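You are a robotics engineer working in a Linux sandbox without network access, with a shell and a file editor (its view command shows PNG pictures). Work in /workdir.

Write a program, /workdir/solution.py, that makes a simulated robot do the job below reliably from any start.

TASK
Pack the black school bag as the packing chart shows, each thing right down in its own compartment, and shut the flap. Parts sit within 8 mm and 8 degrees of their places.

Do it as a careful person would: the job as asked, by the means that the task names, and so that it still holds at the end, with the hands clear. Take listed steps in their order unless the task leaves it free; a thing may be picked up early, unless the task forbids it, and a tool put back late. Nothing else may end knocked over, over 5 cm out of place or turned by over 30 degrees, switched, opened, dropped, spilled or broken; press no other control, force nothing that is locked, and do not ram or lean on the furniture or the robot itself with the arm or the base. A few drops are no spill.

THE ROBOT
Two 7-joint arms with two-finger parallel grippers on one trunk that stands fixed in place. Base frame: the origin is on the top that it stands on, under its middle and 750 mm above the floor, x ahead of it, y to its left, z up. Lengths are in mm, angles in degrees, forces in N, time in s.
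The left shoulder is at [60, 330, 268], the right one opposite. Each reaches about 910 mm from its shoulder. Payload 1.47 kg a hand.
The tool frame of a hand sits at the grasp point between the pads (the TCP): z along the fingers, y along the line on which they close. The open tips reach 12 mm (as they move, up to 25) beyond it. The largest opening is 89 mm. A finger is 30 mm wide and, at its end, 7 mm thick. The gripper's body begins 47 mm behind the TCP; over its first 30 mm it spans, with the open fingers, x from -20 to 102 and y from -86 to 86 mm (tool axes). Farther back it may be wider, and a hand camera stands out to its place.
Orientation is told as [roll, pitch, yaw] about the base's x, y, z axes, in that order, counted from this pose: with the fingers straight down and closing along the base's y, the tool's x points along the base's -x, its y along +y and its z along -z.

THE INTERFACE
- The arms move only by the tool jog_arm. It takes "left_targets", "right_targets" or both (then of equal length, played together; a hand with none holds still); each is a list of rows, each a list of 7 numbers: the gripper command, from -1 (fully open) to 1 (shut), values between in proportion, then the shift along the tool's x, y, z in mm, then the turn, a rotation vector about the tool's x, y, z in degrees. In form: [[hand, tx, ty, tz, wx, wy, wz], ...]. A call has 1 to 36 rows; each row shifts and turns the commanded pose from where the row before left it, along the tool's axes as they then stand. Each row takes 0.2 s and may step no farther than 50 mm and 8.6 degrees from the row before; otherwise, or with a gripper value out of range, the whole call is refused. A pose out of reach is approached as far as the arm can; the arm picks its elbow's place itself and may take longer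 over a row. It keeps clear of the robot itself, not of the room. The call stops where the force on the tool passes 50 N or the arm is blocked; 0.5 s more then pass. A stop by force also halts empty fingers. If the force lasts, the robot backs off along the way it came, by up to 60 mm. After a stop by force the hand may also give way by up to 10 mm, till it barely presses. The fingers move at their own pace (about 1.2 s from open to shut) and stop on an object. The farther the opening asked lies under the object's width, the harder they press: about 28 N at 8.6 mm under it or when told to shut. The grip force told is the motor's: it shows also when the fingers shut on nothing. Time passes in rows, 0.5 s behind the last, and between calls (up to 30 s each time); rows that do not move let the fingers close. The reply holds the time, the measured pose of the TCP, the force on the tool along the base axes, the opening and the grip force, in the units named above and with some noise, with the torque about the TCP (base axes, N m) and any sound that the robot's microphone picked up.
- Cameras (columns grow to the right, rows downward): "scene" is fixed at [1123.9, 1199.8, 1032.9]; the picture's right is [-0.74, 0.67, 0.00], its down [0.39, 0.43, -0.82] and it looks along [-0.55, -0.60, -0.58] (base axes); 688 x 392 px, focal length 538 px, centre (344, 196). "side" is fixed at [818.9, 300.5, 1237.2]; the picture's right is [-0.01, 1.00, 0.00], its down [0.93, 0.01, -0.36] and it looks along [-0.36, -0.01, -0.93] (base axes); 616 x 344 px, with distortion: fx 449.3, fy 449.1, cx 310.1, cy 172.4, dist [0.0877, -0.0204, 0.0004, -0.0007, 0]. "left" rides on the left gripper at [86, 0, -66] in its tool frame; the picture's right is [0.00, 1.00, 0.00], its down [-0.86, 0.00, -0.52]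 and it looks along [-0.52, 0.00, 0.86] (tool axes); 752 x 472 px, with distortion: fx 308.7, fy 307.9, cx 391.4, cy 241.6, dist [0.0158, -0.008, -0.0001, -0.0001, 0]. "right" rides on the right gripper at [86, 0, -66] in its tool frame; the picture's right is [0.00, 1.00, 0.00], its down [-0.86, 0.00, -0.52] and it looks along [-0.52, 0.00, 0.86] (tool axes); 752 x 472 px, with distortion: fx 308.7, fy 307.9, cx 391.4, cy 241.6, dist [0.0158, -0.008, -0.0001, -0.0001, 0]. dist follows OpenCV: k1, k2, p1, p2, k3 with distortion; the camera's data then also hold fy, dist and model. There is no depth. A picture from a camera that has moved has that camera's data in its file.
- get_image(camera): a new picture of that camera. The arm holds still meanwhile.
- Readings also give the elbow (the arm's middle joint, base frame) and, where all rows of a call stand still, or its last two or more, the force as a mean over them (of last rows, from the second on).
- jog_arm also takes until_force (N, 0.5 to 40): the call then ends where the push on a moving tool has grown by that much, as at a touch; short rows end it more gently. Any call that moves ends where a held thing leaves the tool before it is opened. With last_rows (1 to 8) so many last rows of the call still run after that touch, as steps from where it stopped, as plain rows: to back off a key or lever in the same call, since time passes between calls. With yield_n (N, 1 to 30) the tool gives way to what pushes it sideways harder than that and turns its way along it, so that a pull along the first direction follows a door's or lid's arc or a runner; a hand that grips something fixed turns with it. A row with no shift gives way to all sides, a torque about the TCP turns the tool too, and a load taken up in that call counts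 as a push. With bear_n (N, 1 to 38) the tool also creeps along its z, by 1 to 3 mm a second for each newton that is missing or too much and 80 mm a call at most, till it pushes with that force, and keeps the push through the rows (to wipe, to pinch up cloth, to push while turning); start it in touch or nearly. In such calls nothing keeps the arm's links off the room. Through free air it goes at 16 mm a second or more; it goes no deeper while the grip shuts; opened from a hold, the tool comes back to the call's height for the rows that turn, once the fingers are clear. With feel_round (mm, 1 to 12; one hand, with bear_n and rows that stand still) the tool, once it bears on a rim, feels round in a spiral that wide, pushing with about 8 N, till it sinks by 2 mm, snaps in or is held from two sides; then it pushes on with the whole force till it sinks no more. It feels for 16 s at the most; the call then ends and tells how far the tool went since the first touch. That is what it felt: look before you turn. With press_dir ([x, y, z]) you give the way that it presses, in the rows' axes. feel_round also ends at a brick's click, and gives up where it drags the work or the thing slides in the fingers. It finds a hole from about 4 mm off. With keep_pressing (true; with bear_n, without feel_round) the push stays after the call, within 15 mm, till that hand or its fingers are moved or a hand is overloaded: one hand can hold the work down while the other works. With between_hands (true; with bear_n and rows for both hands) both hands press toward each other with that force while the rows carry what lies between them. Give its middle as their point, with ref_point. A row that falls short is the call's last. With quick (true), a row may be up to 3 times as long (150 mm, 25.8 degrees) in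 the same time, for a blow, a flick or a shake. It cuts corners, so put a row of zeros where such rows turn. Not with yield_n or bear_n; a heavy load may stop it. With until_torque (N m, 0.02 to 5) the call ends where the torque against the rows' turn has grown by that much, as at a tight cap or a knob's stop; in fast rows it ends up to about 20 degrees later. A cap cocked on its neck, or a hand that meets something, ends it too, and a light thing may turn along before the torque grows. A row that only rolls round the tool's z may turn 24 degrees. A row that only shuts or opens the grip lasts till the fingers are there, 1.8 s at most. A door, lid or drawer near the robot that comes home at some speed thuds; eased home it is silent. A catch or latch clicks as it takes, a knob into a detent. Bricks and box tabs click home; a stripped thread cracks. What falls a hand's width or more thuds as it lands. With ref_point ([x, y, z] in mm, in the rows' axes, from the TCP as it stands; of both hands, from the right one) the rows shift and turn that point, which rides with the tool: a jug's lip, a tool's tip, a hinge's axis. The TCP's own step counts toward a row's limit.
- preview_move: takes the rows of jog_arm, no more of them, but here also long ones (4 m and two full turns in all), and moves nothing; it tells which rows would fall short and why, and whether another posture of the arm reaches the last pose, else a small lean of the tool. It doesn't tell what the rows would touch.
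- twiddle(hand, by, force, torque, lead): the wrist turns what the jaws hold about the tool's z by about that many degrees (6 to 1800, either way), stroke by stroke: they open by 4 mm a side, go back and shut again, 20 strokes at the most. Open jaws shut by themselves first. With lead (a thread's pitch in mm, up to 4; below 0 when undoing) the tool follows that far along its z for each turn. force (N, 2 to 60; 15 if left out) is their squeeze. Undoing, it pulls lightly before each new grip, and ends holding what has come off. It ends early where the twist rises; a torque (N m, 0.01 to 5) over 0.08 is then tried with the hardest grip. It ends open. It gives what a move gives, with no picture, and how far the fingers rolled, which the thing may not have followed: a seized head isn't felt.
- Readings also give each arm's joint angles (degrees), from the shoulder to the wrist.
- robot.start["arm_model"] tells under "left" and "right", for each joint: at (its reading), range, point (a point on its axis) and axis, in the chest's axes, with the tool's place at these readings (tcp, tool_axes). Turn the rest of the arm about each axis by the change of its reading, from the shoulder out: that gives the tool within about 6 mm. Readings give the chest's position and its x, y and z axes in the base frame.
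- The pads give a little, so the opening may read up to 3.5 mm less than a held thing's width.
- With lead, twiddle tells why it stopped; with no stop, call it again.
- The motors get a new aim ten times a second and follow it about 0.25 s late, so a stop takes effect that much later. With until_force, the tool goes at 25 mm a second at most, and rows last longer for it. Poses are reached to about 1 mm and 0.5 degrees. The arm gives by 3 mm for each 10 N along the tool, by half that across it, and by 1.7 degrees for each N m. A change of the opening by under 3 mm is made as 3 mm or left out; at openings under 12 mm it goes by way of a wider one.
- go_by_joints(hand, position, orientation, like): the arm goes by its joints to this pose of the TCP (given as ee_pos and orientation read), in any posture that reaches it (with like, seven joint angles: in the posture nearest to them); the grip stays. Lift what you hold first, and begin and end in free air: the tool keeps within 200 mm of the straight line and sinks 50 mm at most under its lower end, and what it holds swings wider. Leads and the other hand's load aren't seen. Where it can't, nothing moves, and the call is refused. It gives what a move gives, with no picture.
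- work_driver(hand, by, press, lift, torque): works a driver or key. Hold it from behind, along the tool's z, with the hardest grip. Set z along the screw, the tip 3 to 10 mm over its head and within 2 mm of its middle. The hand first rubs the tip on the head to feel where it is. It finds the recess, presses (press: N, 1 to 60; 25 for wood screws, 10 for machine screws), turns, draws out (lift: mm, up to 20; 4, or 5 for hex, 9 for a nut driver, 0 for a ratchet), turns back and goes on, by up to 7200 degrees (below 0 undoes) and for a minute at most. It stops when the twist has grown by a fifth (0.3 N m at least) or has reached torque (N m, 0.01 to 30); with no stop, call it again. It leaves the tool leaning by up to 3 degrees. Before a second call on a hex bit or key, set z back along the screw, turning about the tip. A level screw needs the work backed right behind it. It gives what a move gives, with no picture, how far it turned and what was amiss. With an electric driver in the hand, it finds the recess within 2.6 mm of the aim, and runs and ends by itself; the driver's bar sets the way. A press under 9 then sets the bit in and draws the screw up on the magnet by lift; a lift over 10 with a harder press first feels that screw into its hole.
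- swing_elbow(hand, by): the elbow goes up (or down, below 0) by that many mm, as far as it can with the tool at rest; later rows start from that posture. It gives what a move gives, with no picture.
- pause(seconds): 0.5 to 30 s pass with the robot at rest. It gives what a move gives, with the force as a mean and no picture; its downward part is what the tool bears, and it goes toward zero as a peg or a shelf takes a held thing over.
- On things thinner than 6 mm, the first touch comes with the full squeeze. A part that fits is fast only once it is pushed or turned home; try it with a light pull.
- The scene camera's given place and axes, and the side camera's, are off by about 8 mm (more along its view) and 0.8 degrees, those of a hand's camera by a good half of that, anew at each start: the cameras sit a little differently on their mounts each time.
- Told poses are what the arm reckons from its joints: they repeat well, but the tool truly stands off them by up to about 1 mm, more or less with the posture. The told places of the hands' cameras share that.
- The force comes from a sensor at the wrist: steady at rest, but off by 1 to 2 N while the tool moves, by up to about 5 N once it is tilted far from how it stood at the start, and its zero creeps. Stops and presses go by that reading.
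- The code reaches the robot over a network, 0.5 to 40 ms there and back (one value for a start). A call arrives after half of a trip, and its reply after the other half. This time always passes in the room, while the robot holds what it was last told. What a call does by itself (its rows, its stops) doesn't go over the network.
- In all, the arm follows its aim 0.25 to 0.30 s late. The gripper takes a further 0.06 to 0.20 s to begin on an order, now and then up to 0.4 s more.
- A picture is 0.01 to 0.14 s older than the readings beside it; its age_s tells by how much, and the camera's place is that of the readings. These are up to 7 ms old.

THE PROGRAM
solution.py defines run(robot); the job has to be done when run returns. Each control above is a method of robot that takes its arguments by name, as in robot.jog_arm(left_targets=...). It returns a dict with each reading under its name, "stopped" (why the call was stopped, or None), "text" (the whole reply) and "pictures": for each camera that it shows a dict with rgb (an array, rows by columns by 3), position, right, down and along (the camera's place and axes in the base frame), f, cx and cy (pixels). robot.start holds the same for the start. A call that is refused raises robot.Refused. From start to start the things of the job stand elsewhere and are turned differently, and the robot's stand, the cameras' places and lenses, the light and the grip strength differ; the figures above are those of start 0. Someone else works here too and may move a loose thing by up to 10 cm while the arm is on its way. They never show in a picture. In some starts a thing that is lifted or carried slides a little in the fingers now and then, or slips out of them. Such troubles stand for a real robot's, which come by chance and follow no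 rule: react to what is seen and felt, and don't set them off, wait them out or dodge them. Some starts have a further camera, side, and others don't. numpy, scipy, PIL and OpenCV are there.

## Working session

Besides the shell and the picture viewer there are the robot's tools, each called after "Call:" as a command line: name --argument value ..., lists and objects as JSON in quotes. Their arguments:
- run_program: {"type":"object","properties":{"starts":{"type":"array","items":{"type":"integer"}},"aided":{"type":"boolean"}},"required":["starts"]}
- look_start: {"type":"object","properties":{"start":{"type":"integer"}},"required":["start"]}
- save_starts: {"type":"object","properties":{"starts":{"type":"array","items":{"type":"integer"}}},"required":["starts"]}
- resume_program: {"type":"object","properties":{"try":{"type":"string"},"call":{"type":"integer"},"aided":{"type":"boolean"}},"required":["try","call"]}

Start 0 reads:
time: 0.0
left_ee_pos: [373.2, 274.1, 352.0]
left_orientation: [0.0, 0.0, 0.0]
left_contact_force: [0.0, 0.0, 0.0]
left_wrist_torque: [0.0, 0.0, 0.0]
left_finger_gap: 88.8
left_finger_force: 0.1
left_joint angles: [71.8, -45.6, -39.0, 123.3, -26.8, 94.6, -140.0]
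left_elbow: [34.8, 511.8, 502.1]
right_ee_pos: [549.5, -329.8, 352.5]
right_orientation: [0.0, -0.1, 0.0]
right_contact_force: [0.0, 0.0, 0.0]
right_wrist_torque: [0.0, 0.0, 0.0]
right_finger_gap: 88.8
right_finger_force: 0.0
right_joint angles: [106.1, -31.3, -83.0, 92.0, -31.1, 91.8, -156.8]
right_elbow: [151.0, -457.0, 522.0]
chest position: [0.1, 0.1, 268.0]
chest axes: [[1.0, 0.0, 0.0], [0.0, 1.0, 0.0], [0.0, 0.0, 1.0]]
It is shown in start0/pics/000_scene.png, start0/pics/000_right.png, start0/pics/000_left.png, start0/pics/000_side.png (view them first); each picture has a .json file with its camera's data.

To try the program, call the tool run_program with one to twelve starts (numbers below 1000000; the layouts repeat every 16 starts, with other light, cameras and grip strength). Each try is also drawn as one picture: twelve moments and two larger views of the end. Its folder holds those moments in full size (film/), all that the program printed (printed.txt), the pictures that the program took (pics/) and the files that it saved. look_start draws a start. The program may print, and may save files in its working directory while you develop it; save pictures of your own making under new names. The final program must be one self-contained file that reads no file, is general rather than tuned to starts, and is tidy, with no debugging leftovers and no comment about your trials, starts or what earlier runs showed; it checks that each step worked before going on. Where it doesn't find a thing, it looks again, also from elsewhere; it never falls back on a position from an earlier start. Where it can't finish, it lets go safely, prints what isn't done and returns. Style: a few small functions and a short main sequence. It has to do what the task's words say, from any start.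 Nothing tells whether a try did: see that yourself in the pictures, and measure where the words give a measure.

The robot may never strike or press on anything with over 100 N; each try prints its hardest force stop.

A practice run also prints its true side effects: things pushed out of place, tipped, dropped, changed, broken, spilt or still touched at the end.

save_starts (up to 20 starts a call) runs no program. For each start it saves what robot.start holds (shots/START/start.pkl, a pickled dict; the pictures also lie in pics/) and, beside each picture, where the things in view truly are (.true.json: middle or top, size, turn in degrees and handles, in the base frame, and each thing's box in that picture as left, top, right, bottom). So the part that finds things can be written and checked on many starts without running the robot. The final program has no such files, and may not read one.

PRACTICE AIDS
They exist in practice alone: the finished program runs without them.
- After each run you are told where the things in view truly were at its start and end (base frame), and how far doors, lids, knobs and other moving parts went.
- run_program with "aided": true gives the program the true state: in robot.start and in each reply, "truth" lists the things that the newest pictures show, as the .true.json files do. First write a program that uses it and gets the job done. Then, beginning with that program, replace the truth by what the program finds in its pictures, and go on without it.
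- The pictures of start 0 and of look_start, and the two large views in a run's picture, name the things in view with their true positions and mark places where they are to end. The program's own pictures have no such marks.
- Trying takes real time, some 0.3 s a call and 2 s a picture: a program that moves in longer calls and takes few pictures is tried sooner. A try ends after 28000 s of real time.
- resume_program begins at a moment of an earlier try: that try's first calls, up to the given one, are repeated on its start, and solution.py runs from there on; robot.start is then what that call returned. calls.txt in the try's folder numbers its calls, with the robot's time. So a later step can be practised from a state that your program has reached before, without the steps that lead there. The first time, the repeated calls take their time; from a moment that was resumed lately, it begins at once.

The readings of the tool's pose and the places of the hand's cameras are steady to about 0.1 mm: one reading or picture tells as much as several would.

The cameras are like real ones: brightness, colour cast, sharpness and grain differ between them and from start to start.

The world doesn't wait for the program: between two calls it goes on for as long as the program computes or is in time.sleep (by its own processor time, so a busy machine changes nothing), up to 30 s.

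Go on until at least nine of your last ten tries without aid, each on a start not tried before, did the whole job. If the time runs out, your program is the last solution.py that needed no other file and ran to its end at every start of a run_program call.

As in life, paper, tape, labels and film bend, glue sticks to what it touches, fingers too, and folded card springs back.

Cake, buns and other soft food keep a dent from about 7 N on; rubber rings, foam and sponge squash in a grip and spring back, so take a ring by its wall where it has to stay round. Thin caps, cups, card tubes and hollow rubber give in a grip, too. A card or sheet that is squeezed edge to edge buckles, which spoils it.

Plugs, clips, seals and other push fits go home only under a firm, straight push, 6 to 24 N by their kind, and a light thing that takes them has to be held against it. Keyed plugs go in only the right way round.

```bash
cd /workdir; ls -laR . | head -50; for f in start0/pics/*.json; do echo $f; cat $f; echo; done; nproc; free -g; python3 -V; pip list 2>/dev/null
```

```text
.:
total 16
drwxr-xr-x  4 agent agent 4096 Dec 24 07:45 .
drwxr-xr-x 22 root  root  4096 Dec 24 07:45 ..
drwxr-xr-x  2 agent agent 4096 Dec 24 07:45 pics
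drwxr-xr-x  3 agent agent 4096 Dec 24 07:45 start0

./pics:
total 8
drwxr-xr-x 2 agent agent 4096 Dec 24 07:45 .
drwxr-xr-x 4 agent agent 4096 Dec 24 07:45 ..

./start0:
total 12
drwxr-xr-x 3 agent agent 4096 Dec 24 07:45 .
drwxr-xr-x 4 agent agent 4096 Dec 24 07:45 ..
drwxr-xr-x 2 agent agent 4096 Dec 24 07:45 pics

./start0/pics:
total 1472
drwxr-xr-x 2 agent agent   4096 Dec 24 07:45 .
drwxr-xr-x 3 agent agent   4096 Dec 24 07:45 ..
-rw-r--r-- 1 agent agent    272 Jan  1  1970 000_left.json
-rw-r--r-- 1 agent agent 372435 Jan  1  1970 000_left.png
-rw-r--r-- 1 agent agent    273 Jan  1  1970 000_right.json
-rw-r--r-- 1 agent agent 376839 Jan  1  1970 000_right.png
-rw-r--r-- 1 agent agent    198 Jan  1  1970 000_scene.json
-rw-r--r-- 1 agent agent 385426 Jan  1  1970 000_scene.png
-rw-r--r-- 1 agent agent    275 Jan  1  1970 000_side.json
-rw-r--r-- 1 agent agent 337261 Jan  1  1970 000_side.png
start0/pics/000_left.json
{"position": [286.0, 274.1, 417.2], "right": [-0.0008, 1.0, -0.0016], "down": [0.8557, 0.0014, 0.5175], "along": [0.5175, -0.001, -0.8557], "f": 308.7, "cx": 391.4, "cy": 241.6, "fy": 307.9, "dist": [0.0158, -0.008, -0.0001, -0.0001, 0], "model": "radial", "age_s": 0.017}
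start0/pics/000_right.json
{"position": [462.9, -329.3, 418.6], "right": [0.0003, 1.0, -0.0016], "down": [0.8548, 0.0006, 0.5191], "along": [0.5191, -0.0016, -0.8548], "f": 308.7, "cx": 391.4, "cy": 241.6, "fy": 307.9, "dist": [0.0158, -0.008, -0.0001, -0.0001, 0], "model": "radial", "age_s": 0.023}
start0/pics/000_scene.json
{"position": [1123.9, 1199.8, 1032.9], "right": [-0.7388, 0.6739, 0.0], "down": [0.3899, 0.4275, -0.8156], "along": [-0.5497, -0.6026, -0.5786], "f": 538.5, "cx": 344.0, "cy": 196.0, "age_s": 0.027}
start0/pics/000_side.json
{"position": [818.9, 300.5, 1237.2], "right": [-0.0146, 0.9999, 0.0], "down": [0.9314, 0.0136, -0.3638], "along": [-0.3638, -0.0053, -0.9315], "f": 449.3, "cx": 310.1, "cy": 172.4, "fy": 449.1, "dist": [0.0877, -0.0204, 0.0004, -0.0007, 0], "model": "radial", "age_s": 0.036}
2
               total        used        free      shared  buff/cache   available
Mem:               3           0           3           0           0           3
Swap:              0           0           0
Python 3.13.15
```

View /workdir/start0/pics/000_scene.png

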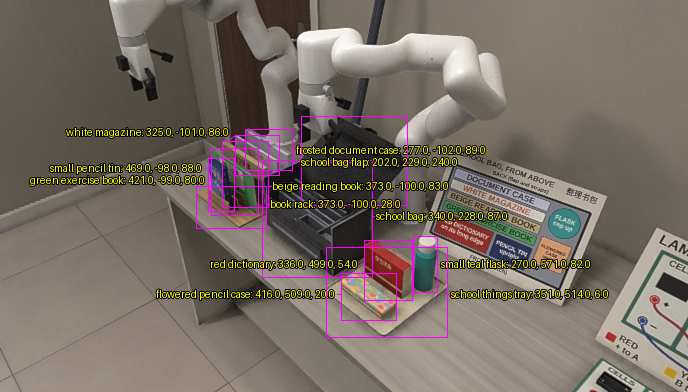

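View /workdir/start0/pics/000_side.png

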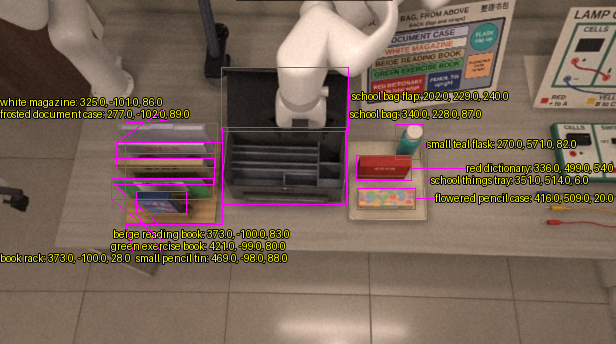

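View /workdir/start0/pics/000_left.png

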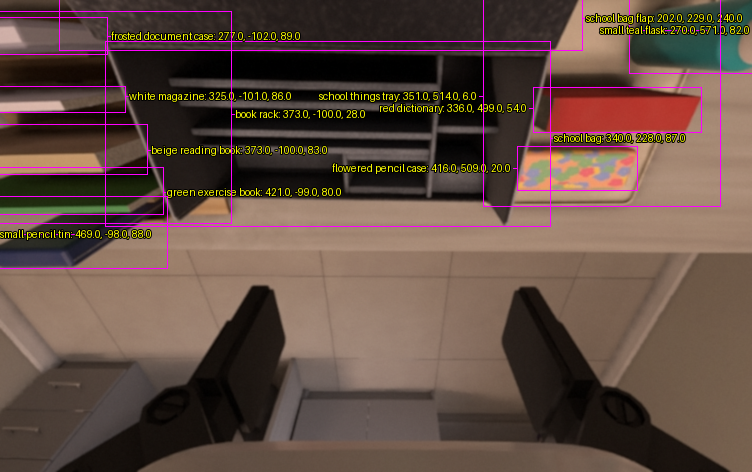

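View /workdir/start0/pics/000_right.png

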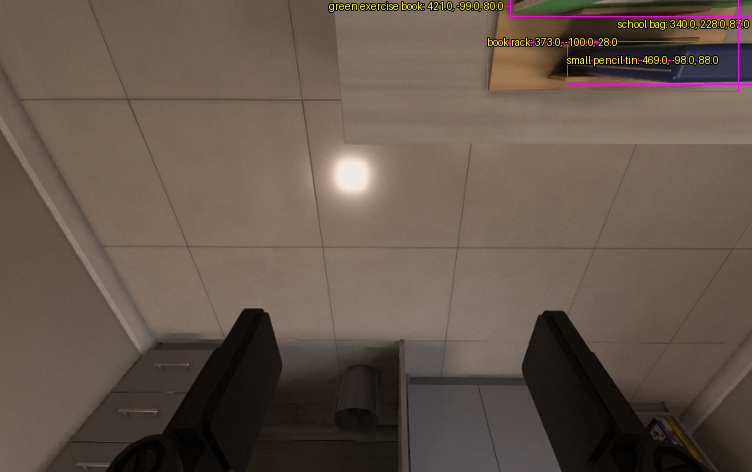

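Call:
save_starts --starts '[0,1,2,3,4,5,6,7,8,9,10,11,12,13,14,15]'

```text
shots/0: start.pkl, pics/000_scene.true.json, pics/000_right.true.json, pics/000_left.true.json, pics/000_side.true.json
shots/1: start.pkl, pics/000_scene.true.json, pics/000_right.true.json, pics/000_left.true.json, pics/000_side.true.json
shots/2: start.pkl, pics/000_scene.true.json, pics/000_right.true.json, pics/000_left.true.json, pics/000_side.true.json
shots/3: start.pkl, pics/000_scene.true.json, pics/000_right.true.json, pics/000_left.true.json, pics/000_side.true.json
shots/4: start.pkl, pics/000_scene.true.json, pics/000_right.true.json, pics/000_left.true.json, pics/000_side.true.json
shots/5: start.pkl, pics/000_scene.true.json, pics/000_right.true.json, pics/000_left.true.json, pics/000_side.true.json
shots/6: start.pkl, pics/000_scene.true.json, pics/000_right.true.json, pics/000_left.true.json, pics/000_side.true.json
shots/7: start.pkl, pics/000_scene.true.json, pics/000_right.true.json, pics/000_left.true.json, pics/000_side.true.json
shots/8: start.pkl, pics/000_scene.true.json, pics/000_right.true.json, pics/000_left.true.json, pics/000_side.true.json
shots/9: start.pkl, pics/000_scene.true.json, pics/000_right.true.json, pics/000_left.true.json, pics/000_side.true.json
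shots/10: start.pkl, pics/000_scene.true.json, pics/000_right.true.json, pics/000_left.true.json, pics/000_side.true.json
shots/11: start.pkl, pics/000_scene.true.json, pics/000_right.true.json, pics/000_left.true.json, pics/000_side.true.json
shots/12: start.pkl, pics/000_scene.true.json, pics/000_right.true.json, pics/000_left.true.json, pics/000_side.true.json
shots/13: start.pkl, pics/000_scene.true.json, pics/000_right.true.json, pics/000_left.true.json, pics/000_side.true.json
shots/14: start.pkl, pics/000_scene.true.json, pics/000_right.true.json, pics/000_left.true.json, pics/000_side.true.json
shots/15: start.pkl, pics/000_scene.true.json, pics/000_right.true.json, pics/000_left.true.json, pics/000_side.true.json
```

```bash
cd /workdir; cat > tl.py <<'E'
import json,glob,pickle,numpy as np
def truth(s):
    T={}
    for f in sorted(glob.glob(f'/workdir/shots/{s}/pics/*.true.json')):
        for t in json.load(open(f))['things']: T.setdefault(t['name'],t)
    return T
def start(s): return pickle.load(open(f'/workdir/shots/{s}/start.pkl','rb'))
E
python3 -c "
from tl import *
for s in range(16):
    d=start(s)
    print('==',s,d['left_ee_pos'],d['right_ee_pos'],d['chest position'],d['arm_model']['left']['point'][0],{k:(v['rgb'].shape[:2],v['f']) for k,v in d['pictures'].items()}, d['pictures']['scene']['position'])
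    for n,t in truth(s).items():
        print('   %-28s'%n,t['centre'],t.get('size'),t.get('yaw'),t.get('tilt'),t.get('pivot',''),t.get('handles',''),t.get('now',''))
"
```

```text
== 0 [373.2, 274.1, 352.0] [549.5, -329.8, 352.5] [0.1, 0.1, 268.0] [60.0, 330.0, 0.0] {'scene': ((392, 688), 538.5), 'right': ((472, 752), 308.7), 'left': ((472, 752), 308.7), 'side': ((344, 616), 449.3)} [1123.9 1199.8 1032.9]
   school bag                   [340.0, 228.0, 87.0] [310.0, 189.0, 174.0] 89.0 0   
   frosted document case        [277.0, -102.0, 89.0] [228.0, 18.0, 162.0] 91.0 0   
   white magazine               [325.0, -101.0, 86.0] [226.0, 7.0, 156.0] 91.0 0   
   beige reading book           [373.0, -100.0, 83.0] [226.0, 17.0, 150.0] 91.0 0   
   green exercise book          [421.0, -99.0, 80.0] [226.0, 7.0, 144.0] 91.0 0   
   red dictionary               [336.0, 499.0, 54.0] [140.0, 32.0, 100.0] 91.0 0   
   small pencil tin             [469.0, -98.0, 88.0] [82.0, 24.0, 160.0] 91.0 0   
   small teal flask             [270.0, 571.0, 82.0] [55.0, 55.0, 156.0] 91.0 0   
   flowered pencil case         [416.0, 509.0, 20.0] [54.0, 32.0, 158.0] -179.0 90   
   school bag flap              [202.0, 229.0, 240.0] None None None [281.0, 228.0, 177.0] [[194.0, 229.0, 321.0]] 150.0
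   school things tray           [351.0, 514.0, 6.0] [220.0, 250.0, 11.0] 91.0 0   
   book rack                    [373.0, -100.0, 28.0] [250.0, 250.0, 55.0] 91.0 0   
== 1 [310.0, 238.9, 385.0] [433.6, -329.4, 357.3] [0.0, 0.0, 268.0] [60.0, 330.0, 0.0] {'scene': ((392, 688), 493.2), 'right': ((472, 752), 308.7), 'left': ((472, 752), 308.7), 'side': ((344, 616), 414.4)} [1094.   719.   827.7]
   school bag                   [329.0, 214.0, 87.0] [310.0, 189.0, 174.0] 88.0 0   
   frosted document case        [276.0, -94.0, 89.0] [228.0, 18.0, 162.0] 78.0 0   
   white magazine               [323.0, -104.0, 86.0] [226.0, 7.0, 156.0] 78.0 0   
   beige reading book           [369.0, -114.0, 83.0] [226.0, 17.0, 150.0] 78.0 0   
   green exercise book          [416.0, -124.0, 80.0] [226.0, 7.0, 144.0] 78.0 0   
   red dictionary               [361.0, 490.0, 54.0] [140.0, 32.0, 100.0] 93.0 0   
   small pencil tin             [463.0, -134.0, 88.0] [82.0, 24.0, 160.0] 78.0 0   
   small teal flask             [292.0, 559.0, 82.0] [55.0, 55.0, 156.0] 93.0 0   
   flowered pencil case         [441.0, 503.0, 20.0] [54.0, 32.0, 158.0] -177.0 90   
   school bag flap              [191.0, 219.0, 240.0] None None None [270.0, 216.0, 177.0] [[183.0, 219.0, 321.0]] 150.0
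   book rack                    [369.0, -114.0, 28.0] [250.0, 250.0, 55.0] 78.0 0   
== 2 [367.1, 281.5, 318.8] [389.1, -46.0, 334.1] [0.1, 0.3, 268.0] [60.0, 330.0, 0.0] {'scene': ((392, 688), 486.7), 'right': ((472, 752), 308.7), 'left': ((472, 752), 308.7), 'side': ((344, 616), 415.6)} [1125.8  709.8  822. ]
   school bag                   [463.0, 211.0, 97.0] [310.0, 189.0, 174.0] 85.0 64   
   frosted document case        [296.0, -112.0, 89.0] [228.0, 18.0, 162.0] 74.0 0   
   white magazine               [343.0, -125.0, 86.0] [226.0, 7.0, 156.0] 74.0 0   
   beige reading book           [389.0, -138.0, 83.0] [226.0, 17.0, 150.0] 74.0 0   
   green exercise book          [435.0, -151.0, 80.0] [226.0, 7.0, 144.0] 74.0 0   
   red dictionary               [407.0, 500.0, 54.0] [140.0, 32.0, 100.0] 87.0 0   
   small pencil tin             [481.0, -163.0, 88.0] [82.0, 24.0, 160.0] 74.0 0   
   small teal flask             [347.0, 577.0, 82.0] [55.0, 55.0, 156.0] 87.0 0   
   flowered pencil case         [488.0, 505.0, 20.0] [54.0, 32.0, 158.0] 177.0 90   
   school bag flap              [265.0, 228.0, 41.0] None None None [356.0, 220.0, 84.0] [[189.0, 234.0, 70.0]] 149.9
   book rack                    [389.0, -138.0, 28.0] [250.0, 250.0, 55.0] 74.0 0   
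   school things tray           [423.0, 515.0, 6.0] [220.0, 250.0, 11.0] 87.0 0   
== 3 [344.7, 308.2, 383.4] [549.7, -330.3, 357.0] [0.1, 0.1, 268.1] [60.0, 330.0, 0.0] {'scene': ((392, 688), 538.5), 'right': ((472, 752), 308.7), 'left': ((472, 752), 308.7), 'side': ((344, 616), 449.3)} [ 912.9 1307.9  988. ]
   school bag                   [349.0, 210.0, 87.0] [310.0, 189.0, 174.0] 85.0 0   
   frosted document case        [284.0, -143.0, 89.0] [228.0, 18.0, 162.0] 99.0 0   
   white magazine               [331.0, -136.0, 86.0] [226.0, 7.0, 156.0] 99.0 0   
   beige reading book           [379.0, -128.0, 83.0] [226.0, 17.0, 150.0] 99.0 0   
   green exercise book          [426.0, -121.0, 80.0] [226.0, 7.0, 144.0] 99.0 0   
   red dictionary               [338.0, 507.0, 54.0] [140.0, 32.0, 100.0] 97.0 0   
   small pencil tin             [473.0, -113.0, 88.0] [82.0, 24.0, 160.0] 99.0 0   
   small teal flask             [265.0, 572.0, 82.0] [55.0, 55.0, 156.0] 97.0 0   
   flowered pencil case         [417.0, 525.0, 20.0] [54.0, 32.0, 158.0] -173.0 90   
   school bag flap              [211.0, 222.0, 240.0] None None None [290.0, 215.0, 177.0] [[203.0, 223.0, 321.0]] 150.0
   book rack                    [379.0, -128.0, 28.0] [250.0, 250.0, 55.0] 99.0 0   
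   school things tray           [351.0, 524.0, 6.0] [220.0, 250.0, 11.0] 97.0 0   
== 4 [300.5, 250.8, 394.2] [317.4, -47.2, 378.3] [-0.1, 0.1, 268.1] [60.0, 330.0, 0.0] {'scene': ((392, 688), 538.5), 'right': ((472, 752), 308.7), 'left': ((472, 752), 308.7), 'side': ((344, 616), 423.0)} [1330.8  997.2  906.7]
   school bag                   [306.0, 202.0, 87.0] [310.0, 189.0, 174.0] 78.0 0   
   frosted document case        [274.0, -124.0, 89.0] [228.0, 18.0, 162.0] 85.0 0   
   white magazine               [322.0, -128.0, 86.0] [226.0, 7.0, 156.0] 85.0 0   
   beige reading book           [370.0, -132.0, 83.0] [226.0, 17.0, 150.0] 85.0 0   
   green exercise book          [418.0, -136.0, 80.0] [226.0, 7.0, 144.0] 85.0 0   
   red dictionary               [360.0, 500.0, 54.0] [140.0, 32.0, 100.0] 90.0 0   
   small pencil tin             [465.0, -139.0, 88.0] [82.0, 24.0, 160.0] 85.0 0   
   small teal flask             [295.0, 573.0, 82.0] [55.0, 55.0, 156.0] 90.0 0   
   flowered pencil case         [440.0, 509.0, 20.0] [54.0, 32.0, 158.0] 180.0 90   
   school bag flap              [171.0, 231.0, 240.0] None None None [248.0, 214.0, 177.0] [[163.0, 232.0, 321.0]] 150.0
   book rack                    [370.0, -132.0, 28.0] [250.0, 250.0, 55.0] 85.0 0   
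== 5 [448.8, 289.0, 332.9] [549.8, -330.1, 332.9] [0.2, 0.0, 268.0] [60.0, 330.0, 0.0] {'scene': ((392, 688), 538.5), 'right': ((472, 752), 308.7), 'left': ((472, 752), 308.7), 'side': ((344, 616), 353.2)} [1351.9 1261.7 1409.8]
   school bag                   [338.0, 192.0, 87.0] [310.0, 189.0, 174.0] 102.0 0   
   frosted document case        [283.0, -139.0, 89.0] [228.0, 18.0, 162.0] 89.0 0   
   white magazine               [331.0, -139.0, 86.0] [226.0, 7.0, 156.0] 89.0 0   
   beige reading book           [379.0, -139.0, 83.0] [226.0, 17.0, 150.0] 89.0 0   
   green exercise book          [427.0, -140.0, 80.0] [226.0, 7.0, 144.0] 89.0 0   
   red dictionary               [359.0, 487.0, 54.0] [140.0, 32.0, 100.0] 89.0 0   
   small pencil tin             [475.0, -140.0, 88.0] [82.0, 24.0, 160.0] 89.0 0   
   small teal flask             [295.0, 562.0, 82.0] [55.0, 55.0, 156.0] 89.0 0   
   flowered pencil case         [439.0, 495.0, 20.0] [54.0, 32.0, 158.0] 179.0 90   
   school bag flap              [203.0, 164.0, 240.0] None None None [280.0, 180.0, 177.0] [[195.0, 162.0, 321.0]] 150.0
   school things tray           [374.0, 502.0, 6.0] [220.0, 250.0, 11.0] 89.0 0   
   book rack                    [379.0, -139.0, 28.0] [250.0, 250.0, 55.0] 89.0 0   
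== 6 [385.9, 255.7, 287.3] [549.0, -330.7, 287.0] [0.1, -0.0, 268.0] [60.0, 330.0, 0.0] {'scene': ((392, 688), 538.5), 'right': ((472, 752), 308.7), 'left': ((472, 752), 308.7), 'side': ((344, 616), 449.3)} [1045.6 -156.3 1026.6]
   school bag                   [329.0, 211.0, 87.0] [310.0, 189.0, 174.0] 89.0 0   
   frosted document case        [282.0, -138.0, 89.0] [228.0, 18.0, 162.0] 96.0 0   
   white magazine               [330.0, -133.0, 86.0] [226.0, 7.0, 156.0] 96.0 0   
   beige reading book           [378.0, -128.0, 83.0] [226.0, 17.0, 150.0] 96.0 0   
   green exercise book          [426.0, -123.0, 80.0] [226.0, 7.0, 144.0] 96.0 0   
   red dictionary               [344.0, 498.0, 54.0] [140.0, 32.0, 100.0] 98.0 0   
   small pencil tin             [473.0, -118.0, 88.0] [82.0, 24.0, 160.0] 96.0 0   
   small teal flask             [269.0, 561.0, 82.0] [55.0, 55.0, 156.0] 98.0 0   
   flowered pencil case         [422.0, 519.0, 20.0] [54.0, 32.0, 158.0] -172.0 90   
   school bag flap              [191.0, 213.0, 240.0] None None None [270.0, 212.0, 177.0] [[183.0, 213.0, 321.0]] 150.0
   book rack                    [378.0, -128.0, 28.0] [250.0, 250.0, 55.0] 96.0 0   
   school things tray           [357.0, 515.0, 6.0] [220.0, 250.0, 11.0] 98.0 0   
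== 7 [392.9, 245.1, 339.9] [549.6, -330.3, 340.0] [-0.1, 0.0, 267.9] [60.0, 330.0, 0.0] {'scene': ((392, 688), 497.2), 'right': ((472, 752), 308.7), 'left': ((472, 752), 308.7), 'side': ((344, 616), 392.8)} [791.1 878.  976.2]
   school bag                   [336.0, 214.0, 87.0] [310.0, 189.0, 174.0] 89.0 0   
   frosted document case        [276.0, -139.0, 89.0] [228.0, 18.0, 162.0] 103.0 0   
   white magazine               [323.0, -129.0, 86.0] [226.0, 7.0, 156.0] 103.0 0   
   beige reading book           [370.0, -118.0, 83.0] [226.0, 17.0, 150.0] 103.0 0   
   green exercise book          [417.0, -108.0, 80.0] [226.0, 7.0, 144.0] 103.0 0   
   red dictionary               [357.0, 490.0, 54.0] [140.0, 32.0, 100.0] 94.0 0   
   small pencil tin             [464.0, -97.0, 88.0] [82.0, 24.0, 160.0] 103.0 0   
   small teal flask             [288.0, 559.0, 82.0] [55.0, 55.0, 156.0] 94.0 0   
   flowered pencil case         [436.0, 504.0, 20.0] [54.0, 32.0, 158.0] -176.0 90   
   school bag flap              [198.0, 217.0, 240.0] None None None [277.0, 215.0, 177.0] [[190.0, 217.0, 321.0]] 150.0
   school things tray           [371.0, 506.0, 6.0] [220.0, 250.0, 11.0] 94.0 0   
   book rack                    [370.0, -118.0, 28.0] [250.0, 250.0, 55.0] 103.0 0   
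== 8 [358.7, 292.3, 372.7] [433.9, -330.0, 356.8] [0.0, 0.1, 268.2] [60.0, 330.0, 0.0] {'scene': ((392, 688), 476.7), 'right': ((472, 752), 308.7), 'left': ((472, 752), 308.7), 'side': ((344, 616), 217.7)} [1144.5  573.2  825.5]
   school bag                   [341.0, 187.0, 87.0] [310.0, 189.0, 174.0] 91.0 0   
   frosted document case        [253.0, -129.0, 89.0] [228.0, 18.0, 162.0] 81.0 0   
   white magazine               [300.0, -137.0, 86.0] [226.0, 7.0, 156.0] 81.0 0   
   beige reading book           [347.0, -144.0, 83.0] [226.0, 17.0, 150.0] 81.0 0   
   green exercise book          [395.0, -152.0, 80.0] [226.0, 7.0, 144.0] 81.0 0   
   red dictionary               [357.0, 500.0, 54.0] [140.0, 32.0, 100.0] 88.0 0   
   small pencil tin             [442.0, -160.0, 88.0] [82.0, 24.0, 160.0] 81.0 0   
   small teal flask             [294.0, 575.0, 82.0] [55.0, 55.0, 156.0] 88.0 0   
   flowered pencil case         [437.0, 506.0, 20.0] [54.0, 32.0, 158.0] 178.0 90   
   school bag flap              [203.0, 185.0, 240.0] None None None [282.0, 186.0, 177.0] [[195.0, 185.0, 321.0]] 150.0
   book rack                    [347.0, -144.0, 28.0] [250.0, 250.0, 55.0] 81.0 0   
   school things tray           [372.0, 514.0, 6.0] [220.0, 250.0, 11.0] 88.0 0   
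== 9 [519.9, 497.6, 178.9] [665.2, -329.8, 216.1] [0.1, 0.0, 268.3] [60.0, 330.0, 0.0] {'scene': ((392, 688), 516.8), 'right': ((472, 752), 308.7), 'left': ((472, 752), 308.7), 'side': ((344, 616), 449.3)} [ 976.1 -106.1 1093.3]
   school bag                   [332.0, 223.0, 87.0] [310.0, 189.0, 174.0] 84.0 0   
   frosted document case        [284.0, -132.0, 89.0] [228.0, 18.0, 162.0] 99.0 0   
   white magazine               [332.0, -125.0, 86.0] [226.0, 7.0, 156.0] 99.0 0   
   beige reading book           [379.0, -118.0, 83.0] [226.0, 17.0, 150.0] 99.0 0   
   green exercise book          [427.0, -111.0, 80.0] [226.0, 7.0, 144.0] 99.0 0   
   red dictionary               [350.0, 507.0, 54.0] [140.0, 32.0, 100.0] 88.0 0   
   small pencil tin             [474.0, -103.0, 88.0] [82.0, 24.0, 160.0] 99.0 0   
   small teal flask             [287.0, 582.0, 82.0] [55.0, 55.0, 156.0] 88.0 0   
   flowered pencil case         [430.0, 513.0, 20.0] [54.0, 32.0, 158.0] 178.0 90   
   school things tray           [365.0, 521.0, 6.0] [220.0, 250.0, 11.0] 88.0 0   
   book rack                    [379.0, -118.0, 28.0] [250.0, 250.0, 55.0] 99.0 0   
   school bag flap              [194.0, 237.0, 240.0] None None None [273.0, 229.0, 177.0] [[186.0, 238.0, 321.0]] 150.0
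== 10 [364.2, 285.6, 336.5] [433.7, -329.9, 337.0] [-0.2, -0.0, 268.0] [60.0, 330.0, 0.0] {'scene': ((392, 688), 494.6), 'right': ((472, 752), 308.7), 'left': ((472, 752), 308.7), 'side': ((344, 616), 449.3)} [ 948.3 -202.1 1068.9]
   school bag                   [345.0, 197.0, 87.0] [310.0, 189.0, 174.0] 83.0 0   
   frosted document case        [273.0, -118.0, 89.0] [228.0, 18.0, 162.0] 88.0 0   
   white magazine               [321.0, -119.0, 86.0] [226.0, 7.0, 156.0] 88.0 0   
   beige reading book           [369.0, -121.0, 83.0] [226.0, 17.0, 150.0] 88.0 0   
   green exercise book          [417.0, -123.0, 80.0] [226.0, 7.0, 144.0] 88.0 0   
   red dictionary               [358.0, 494.0, 54.0] [140.0, 32.0, 100.0] 87.0 0   
   small pencil tin             [465.0, -124.0, 88.0] [82.0, 24.0, 160.0] 88.0 0   
   small teal flask             [297.0, 570.0, 82.0] [55.0, 55.0, 156.0] 87.0 0   
   flowered pencil case         [438.0, 499.0, 20.0] [54.0, 32.0, 158.0] 177.0 90   
   school bag flap              [208.0, 215.0, 240.0] None None None [286.0, 205.0, 177.0] [[200.0, 216.0, 321.0]] 150.0
   book rack                    [369.0, -121.0, 28.0] [250.0, 250.0, 55.0] 88.0 0   
   school things tray           [374.0, 508.0, 6.0] [220.0, 250.0, 11.0] 87.0 0   
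== 11 [380.9, 263.3, 340.9] [549.2, -330.1, 341.2] [0.0, 0.0, 268.1] [60.0, 330.0, 0.0] {'scene': ((392, 688), 524.3), 'right': ((472, 752), 308.7), 'left': ((472, 752), 308.7), 'side': ((344, 616), 449.3)} [ 812.3  823.4 1054.8]
   school bag                   [323.0, 205.0, 87.0] [310.0, 189.0, 174.0] 85.0 0   
   frosted document case        [283.0, -134.0, 89.0] [228.0, 18.0, 162.0] 95.0 0   
   white magazine               [330.0, -129.0, 86.0] [226.0, 7.0, 156.0] 95.0 0   
   beige reading book           [378.0, -124.0, 83.0] [226.0, 17.0, 150.0] 95.0 0   
   green exercise book          [426.0, -120.0, 80.0] [226.0, 7.0, 144.0] 95.0 0   
   red dictionary               [354.0, 491.0, 54.0] [140.0, 32.0, 100.0] 85.0 0   
   small pencil tin             [474.0, -115.0, 88.0] [82.0, 24.0, 160.0] 95.0 0   
   small teal flask             [295.0, 569.0, 82.0] [55.0, 55.0, 156.0] 85.0 0   
   flowered pencil case         [434.0, 493.0, 20.0] [54.0, 32.0, 158.0] 175.0 90   
   school bag flap              [185.0, 216.0, 240.0] None None None [264.0, 210.0, 177.0] [[177.0, 217.0, 321.0]] 150.0
   school things tray           [370.0, 505.0, 6.0] [220.0, 250.0, 11.0] 85.0 0   
   book rack                    [378.0, -124.0, 28.0] [250.0, 250.0, 55.0] 95.0 0   
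== 12 [369.8, 278.4, 336.1] [434.2, -329.6, 336.4] [-0.1, 0.1, 268.0] [60.0, 330.0, 0.0] {'scene': ((392, 688), 538.5), 'right': ((472, 752), 308.7), 'left': ((472, 752), 308.7), 'side': ((344, 616), 421.4)} [ 859.8  886.2 1351.6]
   school bag                   [351.0, 198.0, 87.0] [310.0, 189.0, 174.0] 103.0 0   
   frosted document case        [278.0, -123.0, 89.0] [228.0, 18.0, 162.0] 80.0 0   
   white magazine               [325.0, -131.0, 86.0] [226.0, 7.0, 156.0] 80.0 0   
   beige reading book           [372.0, -139.0, 83.0] [226.0, 17.0, 150.0] 80.0 0   
   green exercise book          [419.0, -148.0, 80.0] [226.0, 7.0, 144.0] 80.0 0   
   red dictionary               [360.0, 506.0, 54.0] [140.0, 32.0, 100.0] 94.0 0   
   small pencil tin             [467.0, -156.0, 88.0] [82.0, 24.0, 160.0] 80.0 0   
   small teal flask             [290.0, 574.0, 82.0] [55.0, 55.0, 156.0] 94.0 0   
   flowered pencil case         [439.0, 520.0, 20.0] [54.0, 32.0, 158.0] -176.0 90   
   school bag flap              [217.0, 165.0, 240.0] None None None [293.0, 184.0, 177.0] [[209.0, 163.0, 321.0]] 150.0
   book rack                    [372.0, -139.0, 28.0] [250.0, 250.0, 55.0] 80.0 0   
   school things tray           [374.0, 522.0, 6.0] [220.0, 250.0, 11.0] 94.0 0   
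== 13 [468.0, 400.7, 316.8] [433.9, -330.2, 316.5] [-0.2, -0.1, 268.0] [60.0, 330.0, 0.0] {'scene': ((392, 688), 538.5), 'right': ((472, 752), 308.7), 'left': ((472, 752), 308.7), 'side': ((344, 616), 449.3)} [1059.4  915.3 1304.9]
   school bag                   [357.0, 215.0, 87.0] [310.0, 189.0, 174.0] 90.0 0   
   frosted document case        [289.0, -154.0, 89.0] [228.0, 18.0, 162.0] 106.0 0   
   white magazine               [335.0, -141.0, 86.0] [226.0, 7.0, 156.0] 106.0 0   
   beige reading book           [381.0, -128.0, 83.0] [226.0, 17.0, 150.0] 106.0 0   
   green exercise book          [427.0, -114.0, 80.0] [226.0, 7.0, 144.0] 106.0 0   
   red dictionary               [351.0, 492.0, 54.0] [140.0, 32.0, 100.0] 86.0 0   
   small pencil tin             [473.0, -101.0, 88.0] [82.0, 24.0, 160.0] 106.0 0   
   small teal flask             [290.0, 569.0, 82.0] [55.0, 55.0, 156.0] 86.0 0   
   flowered pencil case         [431.0, 496.0, 20.0] [54.0, 32.0, 158.0] 176.0 90   
   school bag flap              [219.0, 216.0, 240.0] None None None [298.0, 216.0, 177.0] [[211.0, 216.0, 321.0]] 150.0
   school things tray           [367.0, 506.0, 6.0] [220.0, 250.0, 11.0] 86.0 0   
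   book rack                    [381.0, -128.0, 28.0] [250.0, 250.0, 55.0] 106.0 0   
== 14 [319.0, 228.1, 392.8] [434.2, -330.3, 356.6] [-0.1, 0.0, 268.1] [60.0, 330.0, 0.0] {'scene': ((392, 688), 469.2), 'right': ((472, 752), 308.7), 'left': ((472, 752), 308.7), 'side': ((344, 616), 385.5)} [ 881.3 -378.  1003.4]
   school bag                   [359.0, 199.0, 87.0] [310.0, 189.0, 174.0] 103.0 0   
   frosted document case        [278.0, -139.0, 89.0] [228.0, 18.0, 162.0] 90.0 0   
   white magazine               [326.0, -139.0, 86.0] [226.0, 7.0, 156.0] 90.0 0   
   beige reading book           [374.0, -139.0, 83.0] [226.0, 17.0, 150.0] 90.0 0   
   green exercise book          [422.0, -140.0, 80.0] [226.0, 7.0, 144.0] 90.0 0   
   red dictionary               [347.0, 509.0, 54.0] [140.0, 32.0, 100.0] 86.0 0   
   small pencil tin             [470.0, -140.0, 88.0] [82.0, 24.0, 160.0] 90.0 0   
   small teal flask             [287.0, 586.0, 82.0] [55.0, 55.0, 156.0] 86.0 0   
   flowered pencil case         [427.0, 512.0, 20.0] [54.0, 32.0, 158.0] 176.0 90   
   school bag flap              [225.0, 167.0, 240.0] None None None [302.0, 186.0, 177.0] [[217.0, 166.0, 321.0]] 150.0
   book rack                    [374.0, -139.0, 28.0] [250.0, 250.0, 55.0] 90.0 0   
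== 15 [359.2, 291.8, 356.3] [549.3, -329.9, 356.9] [-0.1, 0.0, 268.0] [60.0, 330.0, 0.0] {'scene': ((392, 688), 501.8), 'right': ((472, 752), 308.7), 'left': ((472, 752), 308.7), 'side': ((344, 616), 449.3)} [1099.7  825.9  730.9]
   school bag                   [353.0, 216.0, 87.0] [310.0, 189.0, 174.0] 82.0 0   
   frosted document case        [278.0, -139.0, 89.0] [228.0, 18.0, 162.0] 87.0 0   
   white magazine               [326.0, -141.0, 86.0] [226.0, 7.0, 156.0] 87.0 0   
   beige reading book           [374.0, -144.0, 83.0] [226.0, 17.0, 150.0] 87.0 0   
   green exercise book          [422.0, -146.0, 80.0] [226.0, 7.0, 144.0] 87.0 0   
   red dictionary               [360.0, 500.0, 54.0] [140.0, 32.0, 100.0] 90.0 0   
   small pencil tin             [470.0, -149.0, 88.0] [82.0, 24.0, 160.0] 87.0 0   
   small teal flask             [295.0, 573.0, 82.0] [55.0, 55.0, 156.0] 90.0 0   
   flowered pencil case         [440.0, 509.0, 20.0] [54.0, 32.0, 158.0] -180.0 90   
   school bag flap              [216.0, 234.0, 240.0] None None None [294.0, 224.0, 177.0] [[208.0, 236.0, 321.0]] 150.0
   school things tray           [375.0, 515.0, 6.0] [220.0, 250.0, 11.0] 90.0 0   
   book rack                    [374.0, -144.0, 28.0] [250.0, 250.0, 55.0] 87.0 0   
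```

```bash
cd /workdir; mkdir -p v; python3 -c "
from tl import *
import cv2
for g in range(4):
    ims=[]
    for s in range(4*g,4*g+4):
        im=start(s)['pictures']['scene']['rgb'][:,:,::-1]
        im=cv2.resize(im,(900,540),interpolation=cv2.INTER_CUBIC)
        cv2.putText(im,str(s),(10,30),0,1,(0,255,255),2)
        ims.append(im)
    cv2.imwrite(f'v/sc{g}.png',np.vstack([np.hstack(ims[:2]),np.hstack(ims[2:])]))
"
```

```text
(no output)
```

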